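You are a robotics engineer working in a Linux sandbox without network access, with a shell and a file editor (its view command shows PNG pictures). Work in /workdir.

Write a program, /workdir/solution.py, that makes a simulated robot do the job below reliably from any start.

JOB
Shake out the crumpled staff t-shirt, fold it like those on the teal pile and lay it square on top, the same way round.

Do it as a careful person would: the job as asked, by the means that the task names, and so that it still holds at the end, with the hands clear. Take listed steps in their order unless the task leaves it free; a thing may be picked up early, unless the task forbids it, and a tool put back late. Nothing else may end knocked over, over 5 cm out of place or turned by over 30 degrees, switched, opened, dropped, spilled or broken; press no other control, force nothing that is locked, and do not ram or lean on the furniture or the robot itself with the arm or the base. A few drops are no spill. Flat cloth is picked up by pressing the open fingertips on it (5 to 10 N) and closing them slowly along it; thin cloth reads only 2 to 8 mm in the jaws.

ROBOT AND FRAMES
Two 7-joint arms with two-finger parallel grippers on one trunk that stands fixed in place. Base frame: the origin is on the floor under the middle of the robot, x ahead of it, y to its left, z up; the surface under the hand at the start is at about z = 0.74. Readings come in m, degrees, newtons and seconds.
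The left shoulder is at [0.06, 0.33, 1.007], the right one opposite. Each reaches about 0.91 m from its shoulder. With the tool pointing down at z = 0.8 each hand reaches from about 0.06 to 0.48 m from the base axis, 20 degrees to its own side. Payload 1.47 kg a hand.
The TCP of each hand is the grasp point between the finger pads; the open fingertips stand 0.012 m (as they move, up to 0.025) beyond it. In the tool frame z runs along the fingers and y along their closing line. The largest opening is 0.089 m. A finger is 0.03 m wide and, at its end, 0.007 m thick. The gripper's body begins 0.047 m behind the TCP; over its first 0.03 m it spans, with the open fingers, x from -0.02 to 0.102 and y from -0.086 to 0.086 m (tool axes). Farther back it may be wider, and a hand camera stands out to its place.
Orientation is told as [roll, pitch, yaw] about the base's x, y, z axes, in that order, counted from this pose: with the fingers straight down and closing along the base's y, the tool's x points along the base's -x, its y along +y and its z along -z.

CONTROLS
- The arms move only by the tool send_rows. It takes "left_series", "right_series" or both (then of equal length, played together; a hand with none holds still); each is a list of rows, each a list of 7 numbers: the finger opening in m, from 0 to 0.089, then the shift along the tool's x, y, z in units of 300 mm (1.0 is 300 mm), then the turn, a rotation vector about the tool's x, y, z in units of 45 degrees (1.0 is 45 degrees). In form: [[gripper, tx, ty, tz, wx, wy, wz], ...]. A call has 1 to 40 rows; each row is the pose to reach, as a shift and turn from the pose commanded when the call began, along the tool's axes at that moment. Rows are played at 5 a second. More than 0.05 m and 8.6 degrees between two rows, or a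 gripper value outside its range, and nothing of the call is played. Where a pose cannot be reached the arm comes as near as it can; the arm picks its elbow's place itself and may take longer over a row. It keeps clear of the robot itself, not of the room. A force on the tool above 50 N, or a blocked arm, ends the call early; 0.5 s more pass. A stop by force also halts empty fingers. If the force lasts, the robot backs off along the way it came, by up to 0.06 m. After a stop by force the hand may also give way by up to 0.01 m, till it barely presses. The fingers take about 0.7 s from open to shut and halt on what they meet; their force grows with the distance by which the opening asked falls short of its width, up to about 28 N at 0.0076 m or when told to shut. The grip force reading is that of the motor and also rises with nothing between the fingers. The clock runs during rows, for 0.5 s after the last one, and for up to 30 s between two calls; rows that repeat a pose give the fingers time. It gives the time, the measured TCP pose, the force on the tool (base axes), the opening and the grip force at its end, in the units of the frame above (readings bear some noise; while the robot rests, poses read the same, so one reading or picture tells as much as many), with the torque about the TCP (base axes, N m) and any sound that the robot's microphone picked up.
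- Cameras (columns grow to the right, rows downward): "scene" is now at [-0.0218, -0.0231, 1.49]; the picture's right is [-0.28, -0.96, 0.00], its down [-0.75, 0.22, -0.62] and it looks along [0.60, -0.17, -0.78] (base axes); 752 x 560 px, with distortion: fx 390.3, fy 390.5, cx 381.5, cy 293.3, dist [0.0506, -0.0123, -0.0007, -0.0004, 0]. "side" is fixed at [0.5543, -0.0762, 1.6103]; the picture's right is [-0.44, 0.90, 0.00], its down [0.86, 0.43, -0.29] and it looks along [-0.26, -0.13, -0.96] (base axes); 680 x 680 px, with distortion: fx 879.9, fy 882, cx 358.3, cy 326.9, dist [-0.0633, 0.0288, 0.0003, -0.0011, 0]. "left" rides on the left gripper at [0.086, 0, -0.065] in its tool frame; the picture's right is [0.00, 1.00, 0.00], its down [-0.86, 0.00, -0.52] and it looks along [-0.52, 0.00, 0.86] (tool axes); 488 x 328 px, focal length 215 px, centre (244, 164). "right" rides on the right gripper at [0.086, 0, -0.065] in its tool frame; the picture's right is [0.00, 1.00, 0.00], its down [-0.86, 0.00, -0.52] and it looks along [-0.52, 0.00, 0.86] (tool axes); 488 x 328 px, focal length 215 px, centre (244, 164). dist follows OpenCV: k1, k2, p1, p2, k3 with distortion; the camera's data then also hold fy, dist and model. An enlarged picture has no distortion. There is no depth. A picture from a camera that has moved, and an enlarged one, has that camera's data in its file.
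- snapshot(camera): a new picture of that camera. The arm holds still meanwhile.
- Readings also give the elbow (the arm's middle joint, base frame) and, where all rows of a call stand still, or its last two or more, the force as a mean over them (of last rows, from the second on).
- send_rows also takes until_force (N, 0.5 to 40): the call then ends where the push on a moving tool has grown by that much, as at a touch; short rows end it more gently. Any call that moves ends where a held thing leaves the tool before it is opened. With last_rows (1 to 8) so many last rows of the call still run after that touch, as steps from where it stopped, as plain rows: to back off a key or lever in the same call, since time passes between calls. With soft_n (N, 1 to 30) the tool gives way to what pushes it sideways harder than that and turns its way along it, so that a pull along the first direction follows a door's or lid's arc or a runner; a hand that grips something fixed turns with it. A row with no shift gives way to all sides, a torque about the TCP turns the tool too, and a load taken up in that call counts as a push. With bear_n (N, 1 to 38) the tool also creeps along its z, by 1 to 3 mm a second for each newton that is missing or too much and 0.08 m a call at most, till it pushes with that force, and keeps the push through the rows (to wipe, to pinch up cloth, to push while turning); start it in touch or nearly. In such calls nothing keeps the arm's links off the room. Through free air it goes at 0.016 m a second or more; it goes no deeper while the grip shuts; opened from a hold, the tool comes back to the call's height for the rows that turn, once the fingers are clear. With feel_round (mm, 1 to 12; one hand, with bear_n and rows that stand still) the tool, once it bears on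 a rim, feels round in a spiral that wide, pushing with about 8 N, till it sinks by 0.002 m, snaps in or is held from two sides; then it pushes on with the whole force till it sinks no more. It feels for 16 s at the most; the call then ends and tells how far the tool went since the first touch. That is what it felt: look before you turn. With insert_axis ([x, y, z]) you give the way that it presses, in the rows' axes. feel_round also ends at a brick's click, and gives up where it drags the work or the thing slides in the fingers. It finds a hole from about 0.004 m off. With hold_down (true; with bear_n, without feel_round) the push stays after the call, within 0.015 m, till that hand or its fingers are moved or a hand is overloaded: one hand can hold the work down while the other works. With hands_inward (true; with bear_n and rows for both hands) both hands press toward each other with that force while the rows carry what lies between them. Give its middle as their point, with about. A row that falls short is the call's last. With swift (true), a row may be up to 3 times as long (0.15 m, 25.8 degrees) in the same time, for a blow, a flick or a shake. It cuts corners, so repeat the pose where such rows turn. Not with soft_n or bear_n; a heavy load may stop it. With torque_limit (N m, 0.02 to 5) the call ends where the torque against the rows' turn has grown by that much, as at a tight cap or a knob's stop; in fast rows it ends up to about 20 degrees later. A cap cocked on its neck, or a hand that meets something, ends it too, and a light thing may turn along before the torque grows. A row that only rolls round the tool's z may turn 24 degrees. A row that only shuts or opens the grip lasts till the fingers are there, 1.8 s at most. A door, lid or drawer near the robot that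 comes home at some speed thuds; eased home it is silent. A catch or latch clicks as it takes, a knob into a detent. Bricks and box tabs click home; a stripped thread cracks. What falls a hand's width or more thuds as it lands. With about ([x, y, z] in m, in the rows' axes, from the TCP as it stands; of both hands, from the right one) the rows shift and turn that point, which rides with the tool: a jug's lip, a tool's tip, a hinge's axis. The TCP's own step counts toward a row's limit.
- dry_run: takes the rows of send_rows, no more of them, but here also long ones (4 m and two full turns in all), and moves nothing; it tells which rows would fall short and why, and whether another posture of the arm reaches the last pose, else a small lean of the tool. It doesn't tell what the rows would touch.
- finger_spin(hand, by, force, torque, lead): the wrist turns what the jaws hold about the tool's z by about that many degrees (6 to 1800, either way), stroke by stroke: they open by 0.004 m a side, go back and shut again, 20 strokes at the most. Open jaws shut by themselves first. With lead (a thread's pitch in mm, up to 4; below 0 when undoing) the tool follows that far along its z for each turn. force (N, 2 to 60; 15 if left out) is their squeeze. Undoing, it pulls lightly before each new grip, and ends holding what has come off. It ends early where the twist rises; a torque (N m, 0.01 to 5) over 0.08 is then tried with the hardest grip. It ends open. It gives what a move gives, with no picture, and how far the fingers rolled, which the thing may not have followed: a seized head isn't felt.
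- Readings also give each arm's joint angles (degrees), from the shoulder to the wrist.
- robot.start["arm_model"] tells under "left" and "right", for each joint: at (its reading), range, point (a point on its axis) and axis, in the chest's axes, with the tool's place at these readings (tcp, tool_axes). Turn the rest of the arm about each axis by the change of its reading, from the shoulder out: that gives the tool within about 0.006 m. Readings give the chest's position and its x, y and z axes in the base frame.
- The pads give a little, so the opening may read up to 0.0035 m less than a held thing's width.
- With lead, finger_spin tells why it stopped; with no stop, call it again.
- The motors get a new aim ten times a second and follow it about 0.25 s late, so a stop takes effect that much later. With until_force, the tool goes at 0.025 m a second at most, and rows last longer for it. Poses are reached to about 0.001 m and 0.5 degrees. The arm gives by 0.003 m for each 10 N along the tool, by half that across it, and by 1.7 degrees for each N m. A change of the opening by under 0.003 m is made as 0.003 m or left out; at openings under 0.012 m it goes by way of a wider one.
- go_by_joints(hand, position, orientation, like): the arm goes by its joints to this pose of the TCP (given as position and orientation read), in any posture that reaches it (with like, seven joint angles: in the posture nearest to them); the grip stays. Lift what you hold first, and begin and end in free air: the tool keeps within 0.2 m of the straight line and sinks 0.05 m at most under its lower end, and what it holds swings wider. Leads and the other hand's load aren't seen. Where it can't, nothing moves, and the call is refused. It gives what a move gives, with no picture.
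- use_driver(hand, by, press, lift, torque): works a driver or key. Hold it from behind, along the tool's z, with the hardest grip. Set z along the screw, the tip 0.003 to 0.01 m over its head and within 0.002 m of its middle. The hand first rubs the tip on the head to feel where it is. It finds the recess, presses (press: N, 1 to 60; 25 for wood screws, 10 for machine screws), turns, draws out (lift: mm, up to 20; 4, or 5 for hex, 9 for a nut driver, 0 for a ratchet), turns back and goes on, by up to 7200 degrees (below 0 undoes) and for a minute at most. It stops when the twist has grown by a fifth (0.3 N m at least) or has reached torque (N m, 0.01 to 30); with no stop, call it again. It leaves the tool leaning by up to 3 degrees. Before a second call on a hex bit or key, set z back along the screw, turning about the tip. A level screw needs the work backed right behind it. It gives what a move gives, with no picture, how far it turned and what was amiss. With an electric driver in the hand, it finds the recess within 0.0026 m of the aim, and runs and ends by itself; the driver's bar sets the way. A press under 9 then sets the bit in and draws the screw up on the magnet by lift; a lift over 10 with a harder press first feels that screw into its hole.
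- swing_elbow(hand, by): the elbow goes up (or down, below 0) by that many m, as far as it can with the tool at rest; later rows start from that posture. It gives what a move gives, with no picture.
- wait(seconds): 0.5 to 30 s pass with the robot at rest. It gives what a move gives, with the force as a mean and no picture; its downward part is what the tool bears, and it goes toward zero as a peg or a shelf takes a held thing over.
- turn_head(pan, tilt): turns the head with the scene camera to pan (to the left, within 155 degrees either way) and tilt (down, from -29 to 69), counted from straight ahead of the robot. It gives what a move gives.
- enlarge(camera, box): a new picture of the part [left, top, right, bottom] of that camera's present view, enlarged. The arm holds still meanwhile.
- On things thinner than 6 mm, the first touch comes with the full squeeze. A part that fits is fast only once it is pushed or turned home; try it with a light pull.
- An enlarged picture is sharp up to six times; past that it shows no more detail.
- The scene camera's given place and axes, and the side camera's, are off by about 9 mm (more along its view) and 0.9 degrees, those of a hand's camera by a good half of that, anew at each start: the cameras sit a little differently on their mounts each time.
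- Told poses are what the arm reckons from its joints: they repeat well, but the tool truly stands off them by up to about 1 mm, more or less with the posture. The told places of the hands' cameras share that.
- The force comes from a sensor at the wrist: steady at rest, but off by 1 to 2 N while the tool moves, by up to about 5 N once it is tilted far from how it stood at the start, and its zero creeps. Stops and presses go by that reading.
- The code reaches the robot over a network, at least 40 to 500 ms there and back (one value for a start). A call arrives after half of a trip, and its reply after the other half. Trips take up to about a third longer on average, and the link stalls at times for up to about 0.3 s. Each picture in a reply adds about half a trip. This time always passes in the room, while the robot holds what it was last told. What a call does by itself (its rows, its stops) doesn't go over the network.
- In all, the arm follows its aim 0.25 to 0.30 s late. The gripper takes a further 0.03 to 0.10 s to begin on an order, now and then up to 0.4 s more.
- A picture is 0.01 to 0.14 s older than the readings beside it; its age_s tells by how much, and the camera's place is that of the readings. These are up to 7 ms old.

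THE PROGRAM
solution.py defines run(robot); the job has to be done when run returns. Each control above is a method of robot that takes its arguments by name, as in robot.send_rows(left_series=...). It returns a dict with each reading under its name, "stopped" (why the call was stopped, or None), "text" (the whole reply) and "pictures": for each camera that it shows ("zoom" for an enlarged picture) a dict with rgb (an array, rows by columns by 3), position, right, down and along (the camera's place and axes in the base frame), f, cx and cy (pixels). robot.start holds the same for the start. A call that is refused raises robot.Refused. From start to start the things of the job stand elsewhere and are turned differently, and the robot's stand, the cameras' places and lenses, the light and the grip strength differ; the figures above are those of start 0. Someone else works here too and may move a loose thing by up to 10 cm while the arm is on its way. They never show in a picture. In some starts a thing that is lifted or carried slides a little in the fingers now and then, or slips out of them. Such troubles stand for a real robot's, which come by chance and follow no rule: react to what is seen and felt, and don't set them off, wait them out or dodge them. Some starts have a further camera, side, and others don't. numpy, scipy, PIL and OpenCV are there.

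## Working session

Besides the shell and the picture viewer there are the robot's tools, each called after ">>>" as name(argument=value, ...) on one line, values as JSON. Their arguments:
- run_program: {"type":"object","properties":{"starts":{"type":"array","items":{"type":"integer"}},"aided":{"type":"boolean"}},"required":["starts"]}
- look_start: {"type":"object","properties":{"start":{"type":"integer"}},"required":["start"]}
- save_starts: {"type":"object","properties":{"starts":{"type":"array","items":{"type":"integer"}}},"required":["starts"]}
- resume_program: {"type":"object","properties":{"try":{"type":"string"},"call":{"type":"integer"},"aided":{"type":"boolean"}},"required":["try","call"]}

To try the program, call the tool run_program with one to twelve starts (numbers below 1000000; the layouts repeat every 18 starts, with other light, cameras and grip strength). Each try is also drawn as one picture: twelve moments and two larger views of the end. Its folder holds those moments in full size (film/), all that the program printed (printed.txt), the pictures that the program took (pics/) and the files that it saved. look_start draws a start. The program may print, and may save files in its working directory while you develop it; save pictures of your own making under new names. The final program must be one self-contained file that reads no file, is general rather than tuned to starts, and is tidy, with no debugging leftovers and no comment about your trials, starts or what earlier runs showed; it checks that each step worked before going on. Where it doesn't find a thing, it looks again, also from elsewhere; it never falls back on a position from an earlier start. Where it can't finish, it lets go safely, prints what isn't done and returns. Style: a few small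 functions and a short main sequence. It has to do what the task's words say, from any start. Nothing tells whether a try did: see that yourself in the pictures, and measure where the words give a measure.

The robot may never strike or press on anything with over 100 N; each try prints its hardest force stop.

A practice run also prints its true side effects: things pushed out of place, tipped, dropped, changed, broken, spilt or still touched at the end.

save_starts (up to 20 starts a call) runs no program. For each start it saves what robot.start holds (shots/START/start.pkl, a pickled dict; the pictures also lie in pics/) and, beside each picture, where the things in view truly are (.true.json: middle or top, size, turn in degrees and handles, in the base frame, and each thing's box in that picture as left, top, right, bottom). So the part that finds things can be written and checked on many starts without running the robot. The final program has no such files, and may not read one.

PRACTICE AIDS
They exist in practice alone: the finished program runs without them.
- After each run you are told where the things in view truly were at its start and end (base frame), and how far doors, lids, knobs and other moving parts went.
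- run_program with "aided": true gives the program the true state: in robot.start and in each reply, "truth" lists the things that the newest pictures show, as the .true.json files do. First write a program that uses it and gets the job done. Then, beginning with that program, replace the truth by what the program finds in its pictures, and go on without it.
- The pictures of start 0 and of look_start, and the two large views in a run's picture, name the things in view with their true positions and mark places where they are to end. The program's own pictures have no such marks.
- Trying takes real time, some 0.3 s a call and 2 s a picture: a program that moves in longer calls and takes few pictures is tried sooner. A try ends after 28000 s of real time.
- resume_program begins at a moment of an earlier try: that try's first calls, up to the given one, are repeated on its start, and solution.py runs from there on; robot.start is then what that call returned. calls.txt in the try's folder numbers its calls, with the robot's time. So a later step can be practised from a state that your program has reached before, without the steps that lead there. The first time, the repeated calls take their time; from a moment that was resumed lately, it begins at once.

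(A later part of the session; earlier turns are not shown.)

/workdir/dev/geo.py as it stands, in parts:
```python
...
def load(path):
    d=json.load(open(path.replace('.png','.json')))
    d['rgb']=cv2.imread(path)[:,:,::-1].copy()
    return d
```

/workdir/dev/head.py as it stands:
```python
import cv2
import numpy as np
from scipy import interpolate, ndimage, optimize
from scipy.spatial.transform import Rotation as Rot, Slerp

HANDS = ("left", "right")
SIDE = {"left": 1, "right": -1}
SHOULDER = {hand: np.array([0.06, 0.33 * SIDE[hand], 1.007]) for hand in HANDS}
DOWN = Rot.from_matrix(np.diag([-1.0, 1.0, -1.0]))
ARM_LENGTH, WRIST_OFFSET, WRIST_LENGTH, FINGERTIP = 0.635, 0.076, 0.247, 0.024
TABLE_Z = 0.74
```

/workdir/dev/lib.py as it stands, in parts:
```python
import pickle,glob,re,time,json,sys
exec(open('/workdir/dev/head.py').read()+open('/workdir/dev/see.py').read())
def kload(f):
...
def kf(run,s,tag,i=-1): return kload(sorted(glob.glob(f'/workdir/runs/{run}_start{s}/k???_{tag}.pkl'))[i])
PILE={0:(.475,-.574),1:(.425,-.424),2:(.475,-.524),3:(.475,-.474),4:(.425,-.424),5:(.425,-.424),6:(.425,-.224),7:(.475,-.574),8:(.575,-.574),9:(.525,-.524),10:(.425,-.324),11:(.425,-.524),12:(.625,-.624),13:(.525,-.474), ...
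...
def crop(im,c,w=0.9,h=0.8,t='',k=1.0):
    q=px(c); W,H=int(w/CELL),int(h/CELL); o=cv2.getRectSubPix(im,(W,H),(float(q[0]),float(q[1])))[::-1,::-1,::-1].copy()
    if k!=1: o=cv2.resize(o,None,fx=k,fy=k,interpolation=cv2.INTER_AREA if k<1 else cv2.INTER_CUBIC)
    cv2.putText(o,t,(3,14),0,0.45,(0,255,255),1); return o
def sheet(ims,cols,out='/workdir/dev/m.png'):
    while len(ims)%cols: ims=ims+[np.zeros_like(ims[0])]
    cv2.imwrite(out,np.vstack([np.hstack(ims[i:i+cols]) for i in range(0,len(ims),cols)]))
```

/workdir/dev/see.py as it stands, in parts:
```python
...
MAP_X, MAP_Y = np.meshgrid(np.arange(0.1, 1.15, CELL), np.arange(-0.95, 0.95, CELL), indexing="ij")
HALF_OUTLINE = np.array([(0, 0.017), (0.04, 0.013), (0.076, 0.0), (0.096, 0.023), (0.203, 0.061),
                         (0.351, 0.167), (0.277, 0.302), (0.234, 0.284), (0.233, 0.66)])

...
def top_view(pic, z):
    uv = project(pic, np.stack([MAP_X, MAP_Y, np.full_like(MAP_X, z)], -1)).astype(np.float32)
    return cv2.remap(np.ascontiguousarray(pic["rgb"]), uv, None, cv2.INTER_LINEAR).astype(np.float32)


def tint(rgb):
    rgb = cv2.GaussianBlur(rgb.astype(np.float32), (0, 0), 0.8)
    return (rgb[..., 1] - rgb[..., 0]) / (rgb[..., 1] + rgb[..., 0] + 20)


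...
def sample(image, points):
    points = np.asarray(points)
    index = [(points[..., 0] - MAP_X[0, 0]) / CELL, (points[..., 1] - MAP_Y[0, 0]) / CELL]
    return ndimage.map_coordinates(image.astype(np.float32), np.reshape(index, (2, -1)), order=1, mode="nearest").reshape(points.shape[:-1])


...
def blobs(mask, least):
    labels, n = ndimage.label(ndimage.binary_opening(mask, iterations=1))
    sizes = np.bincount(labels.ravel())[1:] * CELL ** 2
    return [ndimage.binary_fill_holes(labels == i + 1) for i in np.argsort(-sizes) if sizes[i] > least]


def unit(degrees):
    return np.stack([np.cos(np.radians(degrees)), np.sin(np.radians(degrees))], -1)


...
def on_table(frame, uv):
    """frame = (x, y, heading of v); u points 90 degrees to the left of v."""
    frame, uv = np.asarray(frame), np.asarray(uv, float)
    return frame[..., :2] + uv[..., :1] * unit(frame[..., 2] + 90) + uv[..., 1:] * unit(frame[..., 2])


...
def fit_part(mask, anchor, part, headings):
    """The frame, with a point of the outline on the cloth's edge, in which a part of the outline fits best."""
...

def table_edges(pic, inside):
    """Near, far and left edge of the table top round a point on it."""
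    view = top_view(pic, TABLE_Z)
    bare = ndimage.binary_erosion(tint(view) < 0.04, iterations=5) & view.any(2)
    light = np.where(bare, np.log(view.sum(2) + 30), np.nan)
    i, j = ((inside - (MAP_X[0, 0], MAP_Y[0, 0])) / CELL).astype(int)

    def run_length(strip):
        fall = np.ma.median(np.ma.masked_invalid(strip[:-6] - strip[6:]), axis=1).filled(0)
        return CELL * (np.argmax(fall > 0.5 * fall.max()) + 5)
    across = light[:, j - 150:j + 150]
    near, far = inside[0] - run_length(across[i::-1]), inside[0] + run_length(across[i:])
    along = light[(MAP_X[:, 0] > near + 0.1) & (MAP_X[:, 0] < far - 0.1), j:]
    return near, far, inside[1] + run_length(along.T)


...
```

```bash
cd /workdir && cut -c1-260 runs/008_start6/log.txt | grep -v TRUE; grep -v TRUE runs/009_start12/log.txt | cut -c1-200;  grep -v TRUE runs/009_start16/log.txt | cut -c1-200 | grep -v '  J'
```

```text
1 go_by_joints 4.2 r3 | l [0.35, 0.45, 1.076] F[-0.1, 0.0, -0.1] o0.0888 | r [0.462, -0.026, 1.094] F[0.0, -0.2, -0.1] o0.0888 
2 go_by_joints 7.7 r2 | l [0.35, 0.45, 1.076] F[-0.2, 0.2, 0.0] o0.0888 | r [0.349, -0.45, 1.076] F[-0.1, -0.2, 0.1] o0.0888 
3 turn_head 9.1 r1 | l [0.35, 0.45, 1.076] F[-0.4, 0.2, -0.3] o0.0888 | r [0.35, -0.45, 1.076] F[0.0, -0.3, 0.2] o0.0888 
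CASE 0.26 -0.1
4 send_rows 11.2 r1 | l [0.219, 0.6, 1.08] F[-0.3, 0.4, -0.5] o0.0496 | r [0.22, -0.6, 1.08] F[0.2, 0.2, 0.0] o0.0504 
5 send_rows 16.2 r3 | l [0.322, 0.161, 0.918] F[-0.2, 0.0, 0.0] o0.0048 | r [0.592, 0.158, 0.919] F[-0.1, -0.6, -0.1] o0.0032 
   J [16.3, -30.9, 15.2, 148.6, 8.5, 61.9, -64.6] [42.1, 45.8, -6.3, 58.1, 17.9, 66.7, -57.4] [-0.047, 0.3471, 1.2839] [0.2469, -0.169, 1.1739]
6 send_rows 18.8 r2 | l [0.32, 0.16, 1.29] F[-0.3, 0.1, -0.3] o0.0048 | r [0.59, 0.16, 1.29] F[-0.2, -0.9, 0.8] o0.0032 
   J [21.4, -27.5, -8.9, 91.2, 26.2, 106.9, -66.8] [32.0, 15.2, 4.7, 71.0, 38.7, 44.3, -78.0] [-0.02, 0.37, 1.2911] [0.166, -0.2591, 1.2761]
7 send_rows 21.8 r2 | l [0.261, -0.19, 1.281] F[0.0, 0.3, -0.1] o0.0048 | r [0.531, -0.188, 1.28] F[0.1, -0.7, 0.2] o0.0032 
   J [32.3, -24.3, 22.2, 116.2, 71.8, 40.3, -71.0] [-5.0, 3.4, -11.3, 86.0, 70.2, 105.7, -95.0] [-0.0151, 0.3541, 1.2939] [0.128, -0.346, 1.2962]
8 snapshot 21.8 r1 | l [0.261, -0.19, 1.281] F[0.0, 0.3, -0.1] o0.0048 | r [0.531, -0.188, 1.28] F[0.1, -0.7, 0.2] o0.0032 
KEEP hang
9 send_rows 25.0 r2 | l [0.261, 0.085, 1.04] F[0.0, 0.1, 0.0] o0.0048 | r [0.531, 0.085, 1.04] F[0.0, -0.4, 0.0] o0.0032 
   J [20.8, -51.5, 7.4, 148.7, 34.2, 71.3, -72.0] [28.3, 14.3, 5.0, 91.4, 27.5, 59.8, -67.8] [-0.1269, 0.3941, 1.23] [0.1659, -0.2681, 1.2781]
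10 send_rows 28.3 r2 | l [0.259, -0.223, 0.811] F[0.1, 0.3, -0.1] o0.0048 | r [0.53, -0.221, 0.811] F[0.1, -0.4, -0.1] o0.0032 
   J [38.8, 23.6, 35.1, 127.5, 49.7, -0.6, -72.2] [12.2, 12.6, -4.9, 126.0, 23.9, 42.3, -100.5] [0.163, 0.2082, 1.2579] [0.1731, -0.31, 1.2819]
11 snapshot 28.3 r2 | l [0.259, -0.223, 0.811] F[0.1, 0.3, -0.1] o0.0048 | r [0.53, -0.221, 0.811] F[0.1, -0.4, -0.1] o0.0032 
KEEP hang
12 send_rows 29.8 r1 | l [0.26, -0.221, 0.9] F[0.0, 0.1, 0.2] o0.0048 | r [0.53, -0.222, 0.9] F[-0.1, -0.3, 0.1] o0.0032 
   J [46.1, 8.6, 24.2, 128.2, 37.4, 13.6, -55.1] [11.9, 3.7, -5.7, 121.3, 18.7, 54.8, -94.7] [0.1081, 0.2489, 1.29] [0.1308, -0.3199, 1.2959]
13 send_rows 32.2 r2 | l [0.26, -0.0, 0.95] F[0.1, 0.1, 0.0] o0.0048 | r [0.531, -0.002, 0.951] F[-0.2, -0.4, 0.0] o0.0032 
CASE 0.26 -0.18
14 send_rows 38.0 r4 | l [0.218, 0.6, 1.079] F[-0.1, 0.2, -0.2] o0.0504 | r [0.222, -0.6, 1.08] F[-0.3, -0.3, 0.0] o0.05 
15 send_rows 44.0 r5 | l [0.319, 0.091, 0.92] F[0.0, 0.3, 0.0] o0.0032 | r [0.591, 0.089, 0.919] F[-0.2, -0.3, 0.1] o0.0032 
   J [34.8, -21.6, 7.5, 142.1, 2.8, 59.2, -49.8] [25.6, 35.9, 12.3, 74.6, 5.7, 61.7, -57.1] [0.0068, 0.3581, 1.2991] [0.2479, -0.2279, 1.214]
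16 send_rows 46.2 r2 | l [0.322, 0.091, 1.29] F[0.0, 0.3, 0.0] o0.0032 | r [0.59, 0.09, 1.29] F[0.2, -0.7, 0.0] o0.0032 
   J [37.1, -25.1, -9.8, 91.0, 22.7, 98.4, -55.9] [11.8, 11.8, 20.9, 71.2, 31.0, 55.3, -74.2] [0.004, 0.384, 1.294] [0.1621, -0.2898, 1.2841]
17 send_rows 49.5 r2 | l [0.261, -0.27, 1.28] F[-0.1, 0.4, -0.2] o0.0032 | r [0.53, -0.269, 1.281] F[-0.2, -0.8, -0.2] o0.0032 
   J [51.8, -8.6, 14.8, 105.2, 60.1, 26.5, -63.4] [-27.2, 9.1, 1.7, 78.1, 68.8, 114.7, -96.6] [0.0531, 0.3171, 1.3041] [0.148, -0.374, 1.2881]
18 snapshot 49.5 r1 | l [0.261, -0.27, 1.28] F[-0.1, 0.4, -0.2] o0.0032 | r [0.53, -0.269, 1.281] F[-0.2, -0.8, -0.2] o0.0032 
KEEP hang
19 send_rows 52.6 r2 | l [0.261, 0.006, 1.04] F[0.1, 0.1, -0.2] o0.0032 | r [0.529, 0.005, 1.04] F[-0.3, -0.6, 0.1] o0.0032 
   J [39.5, -39.7, 5.8, 144.1, 29.5, 56.9, -57.9] [1.8, 7.1, 24.9, 100.8, 27.1, 61.5, -74.6] [-0.0568, 0.4189, 1.2661] [0.143, -0.3049, 1.2919]
20 send_rows 56.0 r2 | l [0.26, -0.301, 0.811] F[0.1, 0.1, -0.1] o0.0032 | r [0.53, -0.3, 0.81] F[0.0, -0.9, 0.1] o0.0032 
   J [57.1, 31.4, 17.7, 113.1, 32.7, 4.2, -52.1] [-12.6, 12.5, 10.4, 126.1, 18.4, 44.1, -106.3] [0.1529, 0.1569, 1.2309] [0.173, -0.346, 1.282]
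21 snapshot 56.0 r2 | l [0.26, -0.301, 0.811] F[0.1, 0.1, -0.1] o0.0032 | r [0.53, -0.3, 0.81] F[0.0, -0.9, 0.1] o0.0032 
KEEP hang
22 send_rows 57.9 r1 | l [0.26, -0.303, 0.9] F[0.1, 0.2, -0.1] o0.0032 | r [0.529, -0.303, 0.9] F[-0.2, -0.5, 0.1] o0.0032 
   J [61.3, 20.7, 11.2, 112.1, 27.1, 15.9, -43.7] [-13.3, 3.4, 9.7, 121.2, 17.2, 57.4, -102.9] [0.124, 0.1918, 1.2631] [0.129, -0.3371, 1.2961]
23 send_rows 60.8 r2 | l [0.26, 0.0, 0.951] F[0.2, 0.1, 0.0] o0.0032 | r [0.53, -0.001, 0.95] F[-0.1, -0.7, -0.1] o0.0032 
CASE 0.31 -0.23
24 send_rows 66.0 r3 | l [0.221, 0.6, 1.079] F[0.0, 0.4, -0.1] o0.0504 | r [0.222, -0.599, 1.081] F[-0.2, -0.8, 0.0] o0.0504 
25 send_rows 71.4 r3 | l [0.321, 0.041, 0.92] F[0.2, 0.2, 0.3] o0.0043 | r [0.591, 0.04, 0.92] F[-0.3, -0.6, -0.1] o0.0043 
   J [48.6, -13.8, -0.8, 135.4, 0.1, 58.4, -41.9] [9.7, 31.3, 27.2, 84.9, -1.5, 58.1, -56.8] [0.048, 0.345, 1.304] [0.245, -0.2739, 1.2328]
26 send_rows 73.7 r2 | l [0.319, 0.038, 1.29] F[0.1, 0.0, 0.4] o0.0043 | r [0.591, 0.04, 1.289] F[0.5, -1.2, -0.4] o0.0043 
   J [50.8, -21.8, -12.6, 88.7, 18.3, 93.2, -47.9] [-5.1, 10.9, 35.1, 70.7, 26.7, 62.1, -73.5] [0.03, 0.385, 1.2979] [0.1601, -0.309, 1.2869]
27 send_rows 76.9 r2 | l [0.311, -0.319, 1.281] F[0.3, 0.4, -0.1] o0.0043 | r [0.579, -0.32, 1.281] F[-0.2, -0.7, 0.2] o0.0043 
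   J [61.8, 4.6, 2.9, 90.7, 56.0, 28.3, -61.9] [-43.7, 18.9, 19.9, 68.1, 65.5, 109.1, -111.3] [0.094, 0.2621, 1.295] [0.175, -0.415, 1.2679]
28 snapshot 76.9 r2 | l [0.311, -0.319, 1.281] F[0.3, 0.4, -0.1] o0.0043 | r [0.579, -0.32, 1.281] F[-0.2, -0.7, 0.2] o0.0043 
KEEP hang
29 send_rows 80.5 r2 | l [0.311, -0.045, 1.04] F[0.2, 0.2, 0.2] o0.0043 | r [0.58, -0.043, 1.039] F[-0.3, -0.6, 0.2] o0.0043 
   J [52.1, -24.3, -4.3, 134.2, 24.0, 49.6, -54.8] [-7.1, 14.4, 28.9, 92.3, 23.2, 66.0, -77.4] [0.0179, 0.39, 1.2959] [0.18, -0.319, 1.279]
30 send_rows 83.9 r2 | l [0.31, -0.353, 0.809] F[0.2, 0.0, 0.2] o0.0043 | r [0.581, -0.351, 0.81] F[-0.4, -0.7, 0.1] o0.0043 
   J [64.9, 40.7, 5.6, 94.8, 37.8, 14.7, -56.3] [-21.8, 21.8, 14.7, 113.2, 12.6, 48.6, -106.8] [0.1529, 0.1192, 1.1949] [0.2099, -0.3751, 1.26]
31 snapshot 83.9 r2 | l [0.31, -0.353, 0.809] F[0.2, 0.0, 0.2] o0.0043 | r [0.581, -0.351, 0.81] F[-0.4, -0.7, 0.1] o0.0043 
KEEP hang
32 send_rows 85.8 r1 | l [0.31, -0.352, 0.899] F[0.3, -0.1, -0.1] o0.0043 | r [0.579, -0.352, 0.9] F[-0.3, -0.5, 0.1] o0.0043 
   J [68.2, 31.8, -0.1, 94.0, 31.1, 24.5, -47.1] [-22.6, 13.9, 14.9, 108.1, 12.9, 61.2, -104.3] [0.134, 0.1451, 1.2281] [0.1752, -0.364, 1.2789]
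33 send_rows 88.9 r2 | l [0.309, -0.0, 0.951] F[-0.1, 0.1, 0.1] o0.0043 | r [0.58, -0.0, 0.95] F[-0.5, -0.7, -0.1] o0.0043 
CASE 0.41 -0.23
34 send_rows 93.9 r3 | l [0.22, 0.601, 1.08] F[0.1, 0.1, 0.2] o0.05 | r [0.221, -0.6, 1.079] F[-0.3, -0.5, -0.2] o0.0504 
35 send_rows 99.5 r3 | l [0.411, 0.041, 0.922] F[0.1, 0.2, 0.0] o0.0048 | r [0.678, 0.041, 0.919] F[-0.4, -0.5, -0.1] o0.0041 
   J [58.8, -1.6, -19.3, 122.2, -0.2, 59.4, -50.3] [10.4, 48.4, 29.7, 59.1, -9.4, 65.4, -58.6] [0.0959, 0.3042, 1.301] [0.3011, -0.2591, 1.1671]
36 send_rows 102.1 r2 | l [0.409, 0.039, 1.29] F[0.2, 0.2, 0.0] o0.0048 | r [0.677, 0.038, 1.291] F[-0.3, -0.7, -0.1] o0.0041 
   J [57.8, -7.4, -29.4, 74.4, 22.5, 96.6, -56.4] [-18.7, 21.8, 55.6, 73.5, 19.8, 39.1, -84.4] [0.0862, 0.3368, 1.3031] [0.2031, -0.333, 1.268]
37 send_rows 104.8 r2 | l [0.412, -0.32, 1.281] F[0.1, 0.6, 0.2] o0.0048 | r [0.681, -0.32, 1.279] F[-0.5, -0.6, 0.1] o0.0041 
   J [67.8, 17.2, -18.5, 74.0, 66.3, 43.7, -68.5] [-65.7, 41.0, 72.8, 70.1, 42.8, 74.0, -152.2] [0.126, 0.2121, 1.272] [0.19, -0.4951, 1.2181]
38 snapshot 104.8 r1 | l [0.412, -0.32, 1.281] F[0.1, 0.6, 0.2] o0.0048 | r [0.681, -0.32, 1.279] F[-0.5, -0.6, 0.1] o0.0041 
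KEEP hang
39 send_rows 108.8 r2 | l [0.409, -0.044, 1.04] F[0.1, 0.3, 0.0] o0.0048 | r [0.677, -0.045, 1.041] F[-0.4, -0.6, 0.0] o0.0041 
   J [59.9, -10.7, -20.8, 120.5, 24.3, 52.2, -63.0] [-12.6, 36.7, 43.2, 68.2, 4.6, 68.0, -71.4] [0.0731, 0.345, 1.304] [0.2689, -0.3399, 1.2189]
40 send_rows 111.5 r2 | l [0.406, -0.346, 0.812] F[-0.4, 0.5, -0.6] o0.0048 | r [0.682, -0.327, 0.835] F[-7.3, -4.0, 3.2] o0.0 stopped in row 9 (right hand): the force on the tool passed its limit at 57 N (the reading
EXC Setback('stopped in row 9 (right hand): the force on the tool passed its limit at 57 N (the readings are from after the stop); the commanded pose is now the measured one')
   J [68.1, 48.1, -11.2, 79.6, 50.9, 31.4, -67.3] [-29.5, 38.5, 31.9, 88.9, -5.4, 55.5, -93.0] [0.164, 0.0991, 1.1641] [0.263, -0.413, 1.209]
41 snapshot 111.5 r2 | l [0.406, -0.346, 0.812] F[-0.4, 0.5, -0.6] o0.0048 | r [0.682, -0.327, 0.835] F[-7.3, -4.0, 3.2] o0.0 
KEEP exc
42 go_by_joints 114.2 r2 | l [0.349, 0.448, 1.076] F[-0.1, 0.0, 0.4] o0.0048 | r [0.682, -0.325, 0.837] F[-6.4, -4.0, 4.6] o0.0 
43 go_by_joints 117.5 r2 | l [0.35, 0.449, 1.076] F[0.0, 0.5, 0.1] o0.0048 | r [0.35, -0.45, 1.076] F[-0.3, -0.5, -0.1] o0.0 
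CASE 0.46 -0.28
44 send_rows 120.3 r2 | l [0.22, 0.601, 1.08] F[0.0, 0.3, 0.0] o0.0504 | r [0.22, -0.6, 1.08] F[-0.1, -0.3, 0.1] o0.0504 
45 send_rows 125.1 r3 | l [0.459, -0.0, 0.919] F[0.3, 0.1, -0.1] o0.0028 | r [0.731, -0.0, 0.92] F[-0.2, -0.5, -0.2] o0.0036 
   J [12.3, 11.7, 29.2, 108.3, -6.1, 61.6, -46.1] [30.6, 48.2, -16.7, 57.2, 30.9, 63.1, -81.3] [0.1571, 0.2831, 1.2851] [0.2851, -0.2149, 1.1651]
46 send_rows 127.6 r2 | l [0.461, -0.001, 1.29] F[0.4, 0.3, 0.2] o0.0028 | r [0.728, -0.0, 1.29] F[-0.2, -0.7, -0.8] o0.0036 
   J [2.4, 0.1, 23.1, 70.3, 28.0, 89.2, -61.1] [22.5, 18.9, -5.8, 69.4, 58.3, 43.3, -112.6] [0.1082, 0.3071, 1.3] [0.1962, -0.28, 1.267]
47 send_rows 131.7 r2 | l [0.461, -0.37, 1.281] F[0.3, 0.9, 0.7] o0.0028 | r [0.732, -0.37, 1.28] F[0.0, -0.9, 0.2] o0.0036 
   J [20.7, 39.5, 59.6, 67.4, 50.9, 14.7, -94.4] [3.1, 51.9, -73.7, 56.9, 142.3, 118.0, -175.2] [0.238, 0.2152, 1.2161] [0.3022, -0.3682, 1.1761]
48 snapshot 131.7 r1 | l [0.461, -0.37, 1.281] F[0.3, 0.9, 0.7] o0.0028 | r [0.732, -0.37, 1.28] F[0.0, -0.9, 0.2] o0.0036 
KEEP hang
49 send_rows 133.2 r1 | l [0.46, -0.368, 1.279] F[0.5, 0.5, 0.2] o0.0028 | r [0.729, -0.359, 1.27] F[-0.2, -1.1, -0.3] o0.0036 
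   !! left hand out of reach, approached as far as the arm can: row 1 (row 1: the arm would meet the other arm; short by 0.011 m and 6.0 degrees) [21.1, 38.1, 57.4, 67.9, 49.8, 15.8, -91.3] [10.7, 61.9, -93.1, 65.8, 161.9, 124.0, -166.5]
EXC Setback('the left hand fell short')
   J [21.1, 38.1, 57.4, 67.9, 49.8, 15.8, -91.3] [10.7, 61.9, -93.1, 65.8, 161.9, 124.0, -166.5] [0.234, 0.2158, 1.2202] [0.323, -0.3341, 1.147]
50 snapshot 133.2 r2 | l [0.46, -0.368, 1.279] F[0.5, 0.5, 0.2] o0.0028 | r [0.729, -0.359, 1.27] F[-0.2, -1.1, -0.3] o0.0036 
KEEP exc
51 go_by_joints 136.3 r2 | l [0.351, 0.45, 1.076] F[0.4, 0.2, 0.0] o0.0028 | r [0.73, -0.358, 1.27] F[-0.2, -0.7, 0.1] o0.0036 
52 go_by_joints 140.6 r3 | l [0.351, 0.45, 1.076] F[0.6, 0.6, 0.0] o0.0028 | r [0.351, -0.45, 1.076] F[-0.3, -0.2, 0.2] o0.0036 
1 go_by_joints 3.1 r2 | l [0.35, 0.45, 1.076] F[0.0, -0.2, 0.4] o0.0888 | r [0.417, -0.318, 0.996] F[-0.1, 0.1, -0.1] o0.0888 
2 go_by_joints 7.0 r2 | l [0.35, 0.45, 1.076] F[0.0, 0.0, 0.1] o0.0888 | r [0.35, -0.45, 1.076] F[0.0, 0.1, -0.1] o0.0888 
3 turn_head 8.3 r1 | l [0.35, 0.45, 1.076] F[-0.1, 0.2, 0.1] o0.0888 | r [0.35, -0.45, 1.076] F[0.0, 0.3, 0.0] o0.0888 
4 send_rows 11.2 r2 | l [0.22, 0.6, 1.08] F[0.1, -0.4, 0.5] o0.0496 | r [0.22, -0.599, 1.08] F[0.0, 0.0, -0.1] o0.0504 
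5 snapshot 11.2 r1 | l [0.22, 0.6, 1.08] F[0.1, -0.4, 0.5] o0.0496 | r [0.22, -0.599, 1.08] F[0.0, 0.0, -0.1] o0.0504 
6 snapshot 11.2 r1 | l [0.22, 0.6, 1.08] F[0.1, -0.4, 0.5] o0.0496 | r [0.22, -0.599, 1.08] F[0.0, 0.0, -0.1] o0.0504 
   PILE []
7 send_rows 16.8 r3 | l [0.22, 0.6, 1.08] F[-0.1, 0.1, 0.2] o0.0496 | r [0.625, -0.445, 0.734] F[-0.1, 0.1, -0.1] o0.0888 
8 send_rows 18.6 r2 | l [0.22, 0.6, 1.08] F[0.1, -0.2, 0.5] o0.0496 | r [0.625, -0.542, 0.735] F[-0.5, 1.4, 0.9] o0.0888 
9 send_rows 20.5 r1 | l [0.22, 0.6, 1.08] F[-0.2, -0.1, 0.4] o0.0496 | r [0.624, -0.513, 0.921] F[-0.1, 0.1, -0.3] o0.0888 
10 send_rows 24.9 r4 | l [0.22, 0.6, 1.08] F[0.0, -0.2, 0.1] o0.0496 | r [0.22, -0.6, 1.08] F[-0.1, 0.2, 0.0] o0.0496 
11 snapshot 24.9 r2 | l [0.22, 0.6, 1.08] F[0.0, -0.2, 0.1] o0.0496 | r [0.22, -0.6, 1.08] F[-0.1, 0.2, 0.0] o0.0496 
   PILE []
   J [-35.5, -33.2, -16.7, 123.0, -8.9, 89.0, -19.6] [-0.6, -44.4, -36.5, 121.9, -24.9, 95.4, -1.3] [-0.045, 0.273, 1.2799] [-0.1149, -0.3601, 1.246]
12 send_rows 29.1 r3 | l [0.22, 0.6, 1.08] F[0.1, -0.2, 0.2] o0.0496 | r [0.624, -0.876, 0.74] F[-3.9, 0.8, 7.9] o0.0884 
13 send_rows 31.2 r3 | l [0.22, 0.6, 1.08] F[0.0, -0.2, -0.2] o0.0496 | r [0.626, -0.744, 0.729] F[0.7, -1.5, 1.2] o0.0864 
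14 send_rows 33.9 r2 | l [0.22, 0.6, 1.08] F[0.0, -0.2, 0.4] o0.0496 | r [0.623, -0.777, 0.92] F[-0.1, 0.0, -0.1] o0.0888 
15 send_rows 37.6 r2 | l [0.22, 0.6, 1.08] F[0.0, 0.0, 0.1] o0.0496 | r [0.22, -0.6, 1.079] F[0.1, 0.1, 0.0] o0.0504 
16 snapshot 37.6 r2 | l [0.22, 0.6, 1.08] F[0.0, 0.0, 0.1] o0.0496 | r [0.22, -0.6, 1.079] F[0.1, 0.1, 0.0] o0.0504 
   PILE []
   J [-35.5, -33.2, -16.6, 123.0, -8.9, 89.0, -19.5] [7.2, -48.7, -39.5, 121.5, -29.0, 98.4, 3.6] [-0.0449, 0.2739, 1.28] [-0.128, -0.3869, 1.231]
17 send_rows 42.9 r3 | l [0.22, 0.6, 1.08] F[-0.4, -0.1, 0.4] o0.0496 | r [0.625, -0.412, 0.736] F[0.1, -0.2, 0.0] o0.0868 
18 send_rows 44.2 r2 | l [0.22, 0.6, 1.08] F[-0.1, 0.0, 0.5] o0.0496 | r [0.625, -0.472, 0.736] F[0.4, 1.4, 1.2] o0.0872 
19 send_rows 46.2 r1 | l [0.22, 0.6, 1.08] F[0.0, -0.1, 0.3] o0.0496 | r [0.625, -0.441, 0.919] F[-0.1, -0.1, -0.1] o0.0868 
20 send_rows 51.0 r2 | l [0.22, 0.6, 1.08] F[0.0, -0.1, 0.2] o0.0496 | r [0.221, -0.6, 1.081] F[0.4, -0.1, 0.3] o0.0488 
21 snapshot 51.0 r2 | l [0.22, 0.6, 1.08] F[0.0, -0.1, 0.2] o0.0496 | r [0.221, -0.6, 1.081] F[0.4, -0.1, 0.3] o0.0488 
   PILE []
   J [-35.5, -33.2, -16.7, 123.0, -8.9, 89.0, -19.5] [3.8, -46.3, -38.1, 121.2, -27.0, 97.2, 1.6] [-0.0449, 0.2739, 1.28] [-0.121, -0.3751, 1.2387]
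1 go_by_joints 3.7 r2 | l [0.35, 0.45, 1.077] F[-0.2, 0.2, 0.2] o0.0888 | r [0.386, -0.067, 1.096] F[0.1, -0.1, 0.1] o0.0888 
2 go_by_joints 7.4 r2 | l [0.35, 0.45, 1.077] F[0.0, 0.1, -0.1] o0.0888 | r [0.349, -0.45, 1.076] F[0.2, 0.0, 0.0] o0.0888 
3 turn_head 8.8 r1 | l [0.35, 0.45, 1.077] F[0.1, 0.1, 0.3] o0.0888 | r [0.35, -0.45, 1.076] F[0.2, 0.1, 0.1] o0.0888 
4 send_rows 11.9 r2 | l [0.221, 0.6, 1.08] F[0.1, 0.4, 0.6] o0.0496 | r [0.222, -0.6, 1.079] F[0.1, 0.0, 0.1] o0.0496 
5 snapshot 11.9 r1 | l [0.221, 0.6, 1.08] F[0.1, 0.4, 0.6] o0.0496 | r [0.222, -0.6, 1.079] F[0.1, 0.0, 0.1] o0.0496 
6 snapshot 11.9 r1 | l [0.221, 0.6, 1.08] F[0.1, 0.4, 0.6] o0.0496 | r [0.222, -0.6, 1.079] F[0.1, 0.0, 0.1] o0.0496 
   PILE []
7 send_rows 18.0 r3 | l [0.221, 0.6, 1.08] F[0.1, 0.1, 0.5] o0.0496 | r [0.423, -0.142, 0.733] F[-0.4, 0.0, 0.0] o0.0872 
8 send_rows 20.1 r3 | l [0.221, 0.6, 1.08] F[0.0, 0.2, 0.1] o0.0496 | r [0.425, -0.242, 0.736] F[0.4, 1.7, 0.7] o0.0872 
9 send_rows 23.0 r2 | l [0.221, 0.6, 1.08] F[0.0, 0.1, 0.0] o0.0496 | r [0.425, -0.212, 0.92] F[-0.1, 0.0, 0.2] o0.0872 
10 send_rows 27.5 r2 | l [0.221, 0.6, 1.08] F[-0.2, 0.3, 0.0] o0.0496 | r [0.217, -0.6, 1.079] F[0.1, -0.1, 0.0] o0.0504 
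11 snapshot 27.5 r2 | l [0.221, 0.6, 1.08] F[-0.2, 0.3, 0.0] o0.0496 | r [0.217, -0.6, 1.079] F[0.1, -0.1, 0.0] o0.0504 
   PILE [('folded teal ', {'centre': [0.424, -0.399, 0.769], 'yaw': -89.0})]
12 send_rows 31.4 r2 | l [0.221, 0.6, 1.08] F[-0.1, 0.1, -0.1] o0.0496 | r [0.426, -0.574, 0.735] F[0.5, 0.1, 0.7] o0.0888 
13 send_rows 33.7 r2 | l [0.221, 0.6, 1.08] F[-0.2, 0.2, 0.2] o0.0496 | r [0.424, -0.446, 0.736] F[0.7, -1.7, 0.9] o0.0888 
14 send_rows 35.8 r2 | l [0.221, 0.6, 1.08] F[0.2, 0.1, 0.1] o0.0496 | r [0.425, -0.476, 0.919] F[0.1, -0.3, 0.3] o0.0888 
15 send_rows 38.9 r2 | l [0.221, 0.6, 1.08] F[-0.1, 0.5, 0.2] o0.0496 | r [0.22, -0.601, 1.08] F[0.2, 0.1, 0.3] o0.05 
16 snapshot 38.9 r2 | l [0.221, 0.6, 1.08] F[-0.1, 0.5, 0.2] o0.0496 | r [0.22, -0.601, 1.08] F[0.2, 0.1, 0.3] o0.05 
   PILE []
17 send_rows 44.6 r3 | l [0.221, 0.6, 1.08] F[0.4, 0.2, 0.0] o0.0496 | r [0.427, -0.113, 0.735] F[0.2, -0.2, 0.1] o0.0883 
18 send_rows 46.3 r2 | l [0.221, 0.6, 1.08] F[0.3, 0.1, 0.3] o0.0496 | r [0.426, -0.171, 0.736] F[-0.2, 2.5, 2.3] o0.0888 
19 send_rows 48.3 r1 | l [0.221, 0.6, 1.08] F[0.0, 0.0, 0.1] o0.0496 | r [0.425, -0.142, 0.919] F[-0.1, 0.0, 0.2] o0.0883 
20 send_rows 53.0 r2 | l [0.221, 0.6, 1.08] F[0.3, 0.3, 0.1] o0.0496 | r [0.22, -0.6, 1.081] F[0.4, -0.1, 0.0] o0.0496 
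21 snapshot 53.0 r2 | l [0.221, 0.6, 1.08] F[0.3, 0.3, 0.1] o0.0496 | r [0.22, -0.6, 1.081] F[0.4, -0.1, 0.0] o0.0496 
   PILE []
```

View /workdir/runs/008_start6/film.png

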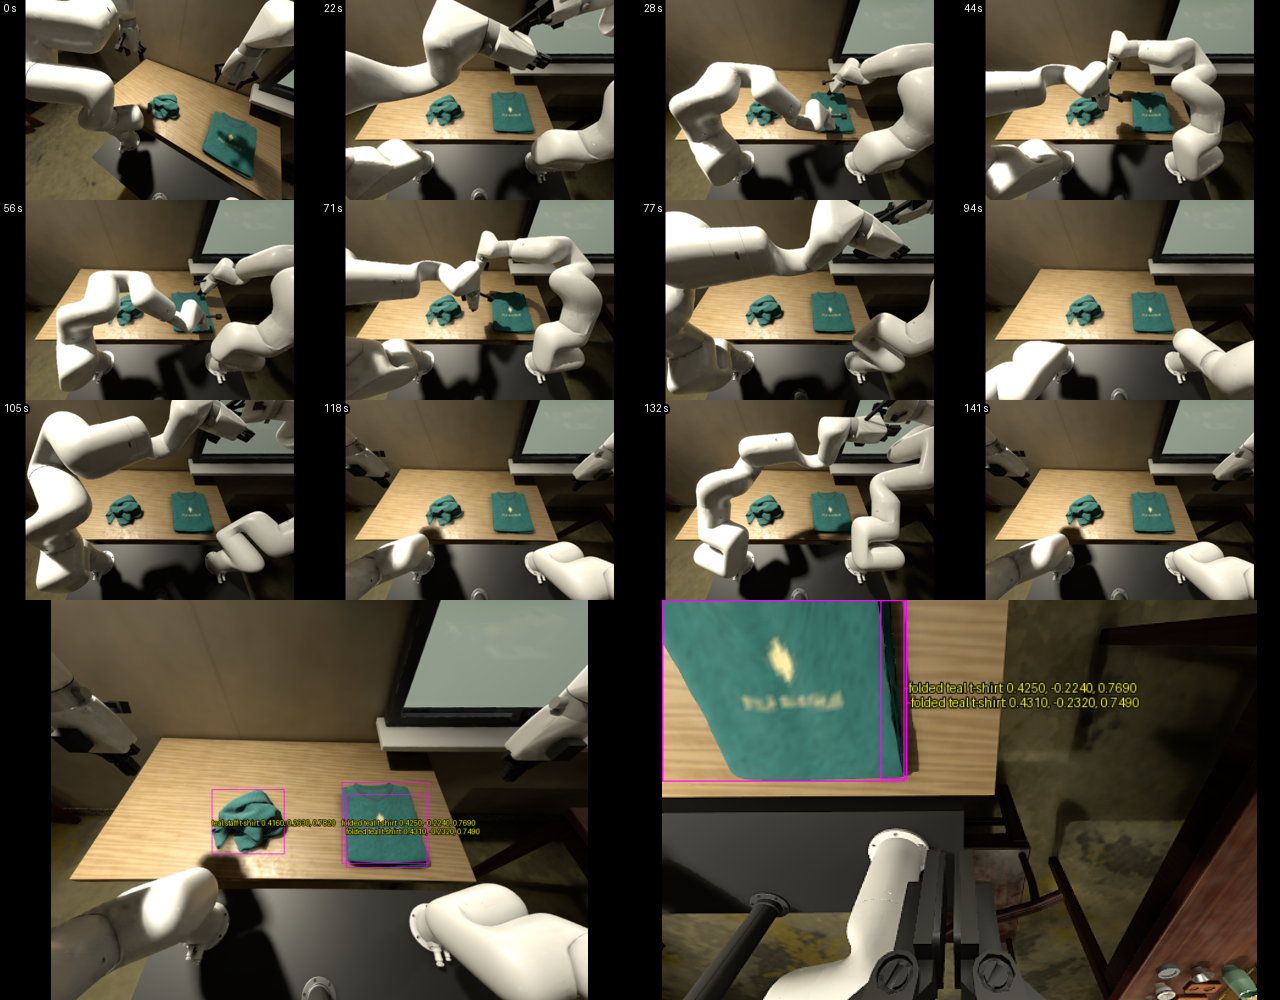

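```bash
cd /workdir && ls runs/009_start12/pics runs/009_start16/pics | head -30; python3 - <<'E'
import sys,glob,json; sys.path.insert(0,'dev')
exec(open('dev/lib.py').read())
ims=[]
for s in (12,16):
    for f in sorted(glob.glob(f'runs/009_start{s}/pics/*scene.png'))[-4:]:
        j=json.load(open(f[:-4]+'.json')); 
        if s==12 and not ims: print(j)
        pic={k:(np.array(v) if isinstance(v,list) else v) for k,v in j.items()}; pic['rgb']=cv2.imread(f)[:,:,::-1]
        try:
            v=top_view(pic,0.779).astype(np.uint8); ims.append(crop(v,np.array(PILE[s]),0.6,0.55,f.split('/')[-1]))
        except Exception as e: print(e)
sheet(ims,4)
E
```

```text
runs/009_start12/pics:
000_left.json
000_left.png
000_right.json
000_right.png
000_scene.json
000_scene.png
000_side.json
000_side.png
006_scene.json
006_scene.png
007_scene.json
007_scene.png
014_scene.json
014_scene.png
021_scene.json
021_scene.png
028_scene.json
028_scene.png

runs/009_start16/pics:
000_left.json
000_left.png
000_right.json
000_right.png
000_scene.json
000_scene.png
000_side.json
000_side.png
006_scene.json
{'position': [-0.0237, 0.0001, 1.4839], 'right': [0.0006, -1.0, 0.0], 'down': [-0.8282, -0.0005, -0.5605], 'along': [0.5605, 0.0003, -0.8282], 'f': 360.5, 'cx': 381.5, 'cy': 293.3, 'fy': 360.8, 'dist': [0.0506, -0.0123, -0.0007, -0.0004, 0], 'model': 'radial', 'age_s': 0.119}
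```

View /workdir/dev/m.png

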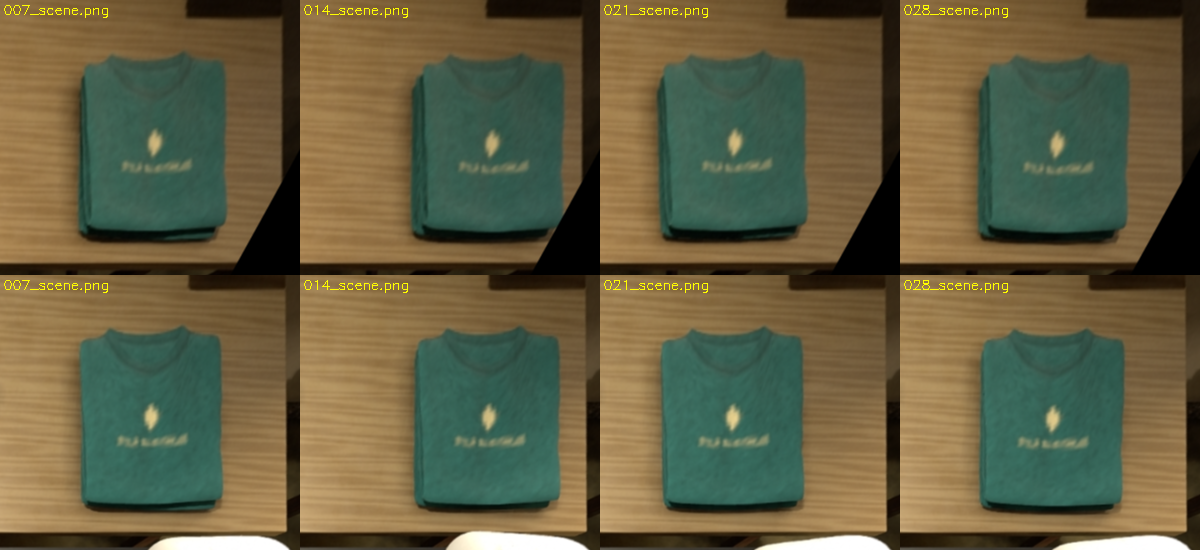

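```bash
cd /workdir
python3 - <<'E'
s=open('/workdir/dev/see.py').read()
s=s.replace("(0.351, 0.167), (0.277, 0.302), (0.234, 0.284), (0.233, 0.66)])","(0.367, 0.178), (0.285, 0.305), (0.239, 0.284), (0.239, 0.66)])")
s=s.replace('''def table_edges(''','''def run_of(mask, start, direction):
    """How far a mask reaches from a point in a direction."""
    steps = np.arange(0, 0.7, 0.001)
    return steps[np.argmin(sample(mask, start + steps[:, None] * unit(direction)) > 0.5)]


def table_edges(''')
open('/workdir/dev/see.py','w').write(s)
E
python3 - <<'E'
exec(open('/workdir/dev/lib.py').read())
for s in [5,4,1,11,16,3,2,13,9,8,12]:
    pic=kf('007',s,'lay',1); v=top_view(pic,0.744); t=tint(v)>0.06
    m=blobs(t&(MAP_Y>PILE[s][1]+0.16)&(MAP_Y<PILE[s][1]+1.12),0.005)[0]
    t0=time.time(); fr,gap=fit_part(m,0.66,V>0.45,range(150,211,3))
    D=[0.66-0.55+run_of(~m,on_table(fr,(sg*0.254,0.55)),fr[2]+180) for sg in(1,-1)]
    W=[run_of(m,on_table(fr,(0,0.4)),fr[2]+sg*90) for sg in (1,-1)]
    print(s,np.round(fr,3),round(gap,4),np.round(D,3),np.round(W,3),round(time.time()-t0,1))
E
```

```text
5 [1.01400e+00 1.60000e-01 1.80498e+02] 0.0039 [0.341 0.358] [0.244 0.237] 1.3
4 [9.97000e-01 1.53000e-01 1.80946e+02] 0.0032 [0.36  0.379] [0.242 0.239] 1.1
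1 [9.980e-01 1.480e-01 1.822e+02] 0.002 [0.355 0.357] [0.24  0.239] 1.4
11 [9.93000e-01 2.90000e-02 1.75867e+02] 0.0045 [0.344 0.345] [0.238 0.24 ] 1.4
16 [  1.011   0.233 177.863] 0.0038 [0.356 0.355] [0.239 0.24 ] 1.4
3 [1.05700e+00 1.00000e-02 1.62901e+02] 0.0151 [0.342 0.192] [0.221 0.29 ] 1.3
2 [1.06300e+00 4.90000e-02 1.78751e+02] 0.0063 [0.218 0.353] [0.259 0.224] 1.3
13 [1.05500e+00 1.00000e-01 1.79227e+02] 0.0043 [0.408 0.414] [0.241 0.238] 1.4
9 [1.03100e+00 3.40000e-02 1.76066e+02] 0.0043 [0.412 0.415] [0.242 0.24 ] 1.2
8 [ 1.06700e+00 -2.00000e-03  1.79757e+02] 0.0026 [0.411 0.413] [0.243 0.24 ] 1.5
12 [ 1.10000e+00 -6.20000e-02  1.80622e+02] 0.0026 [0.408 0.413] [0.241 0.238] 1.4
```

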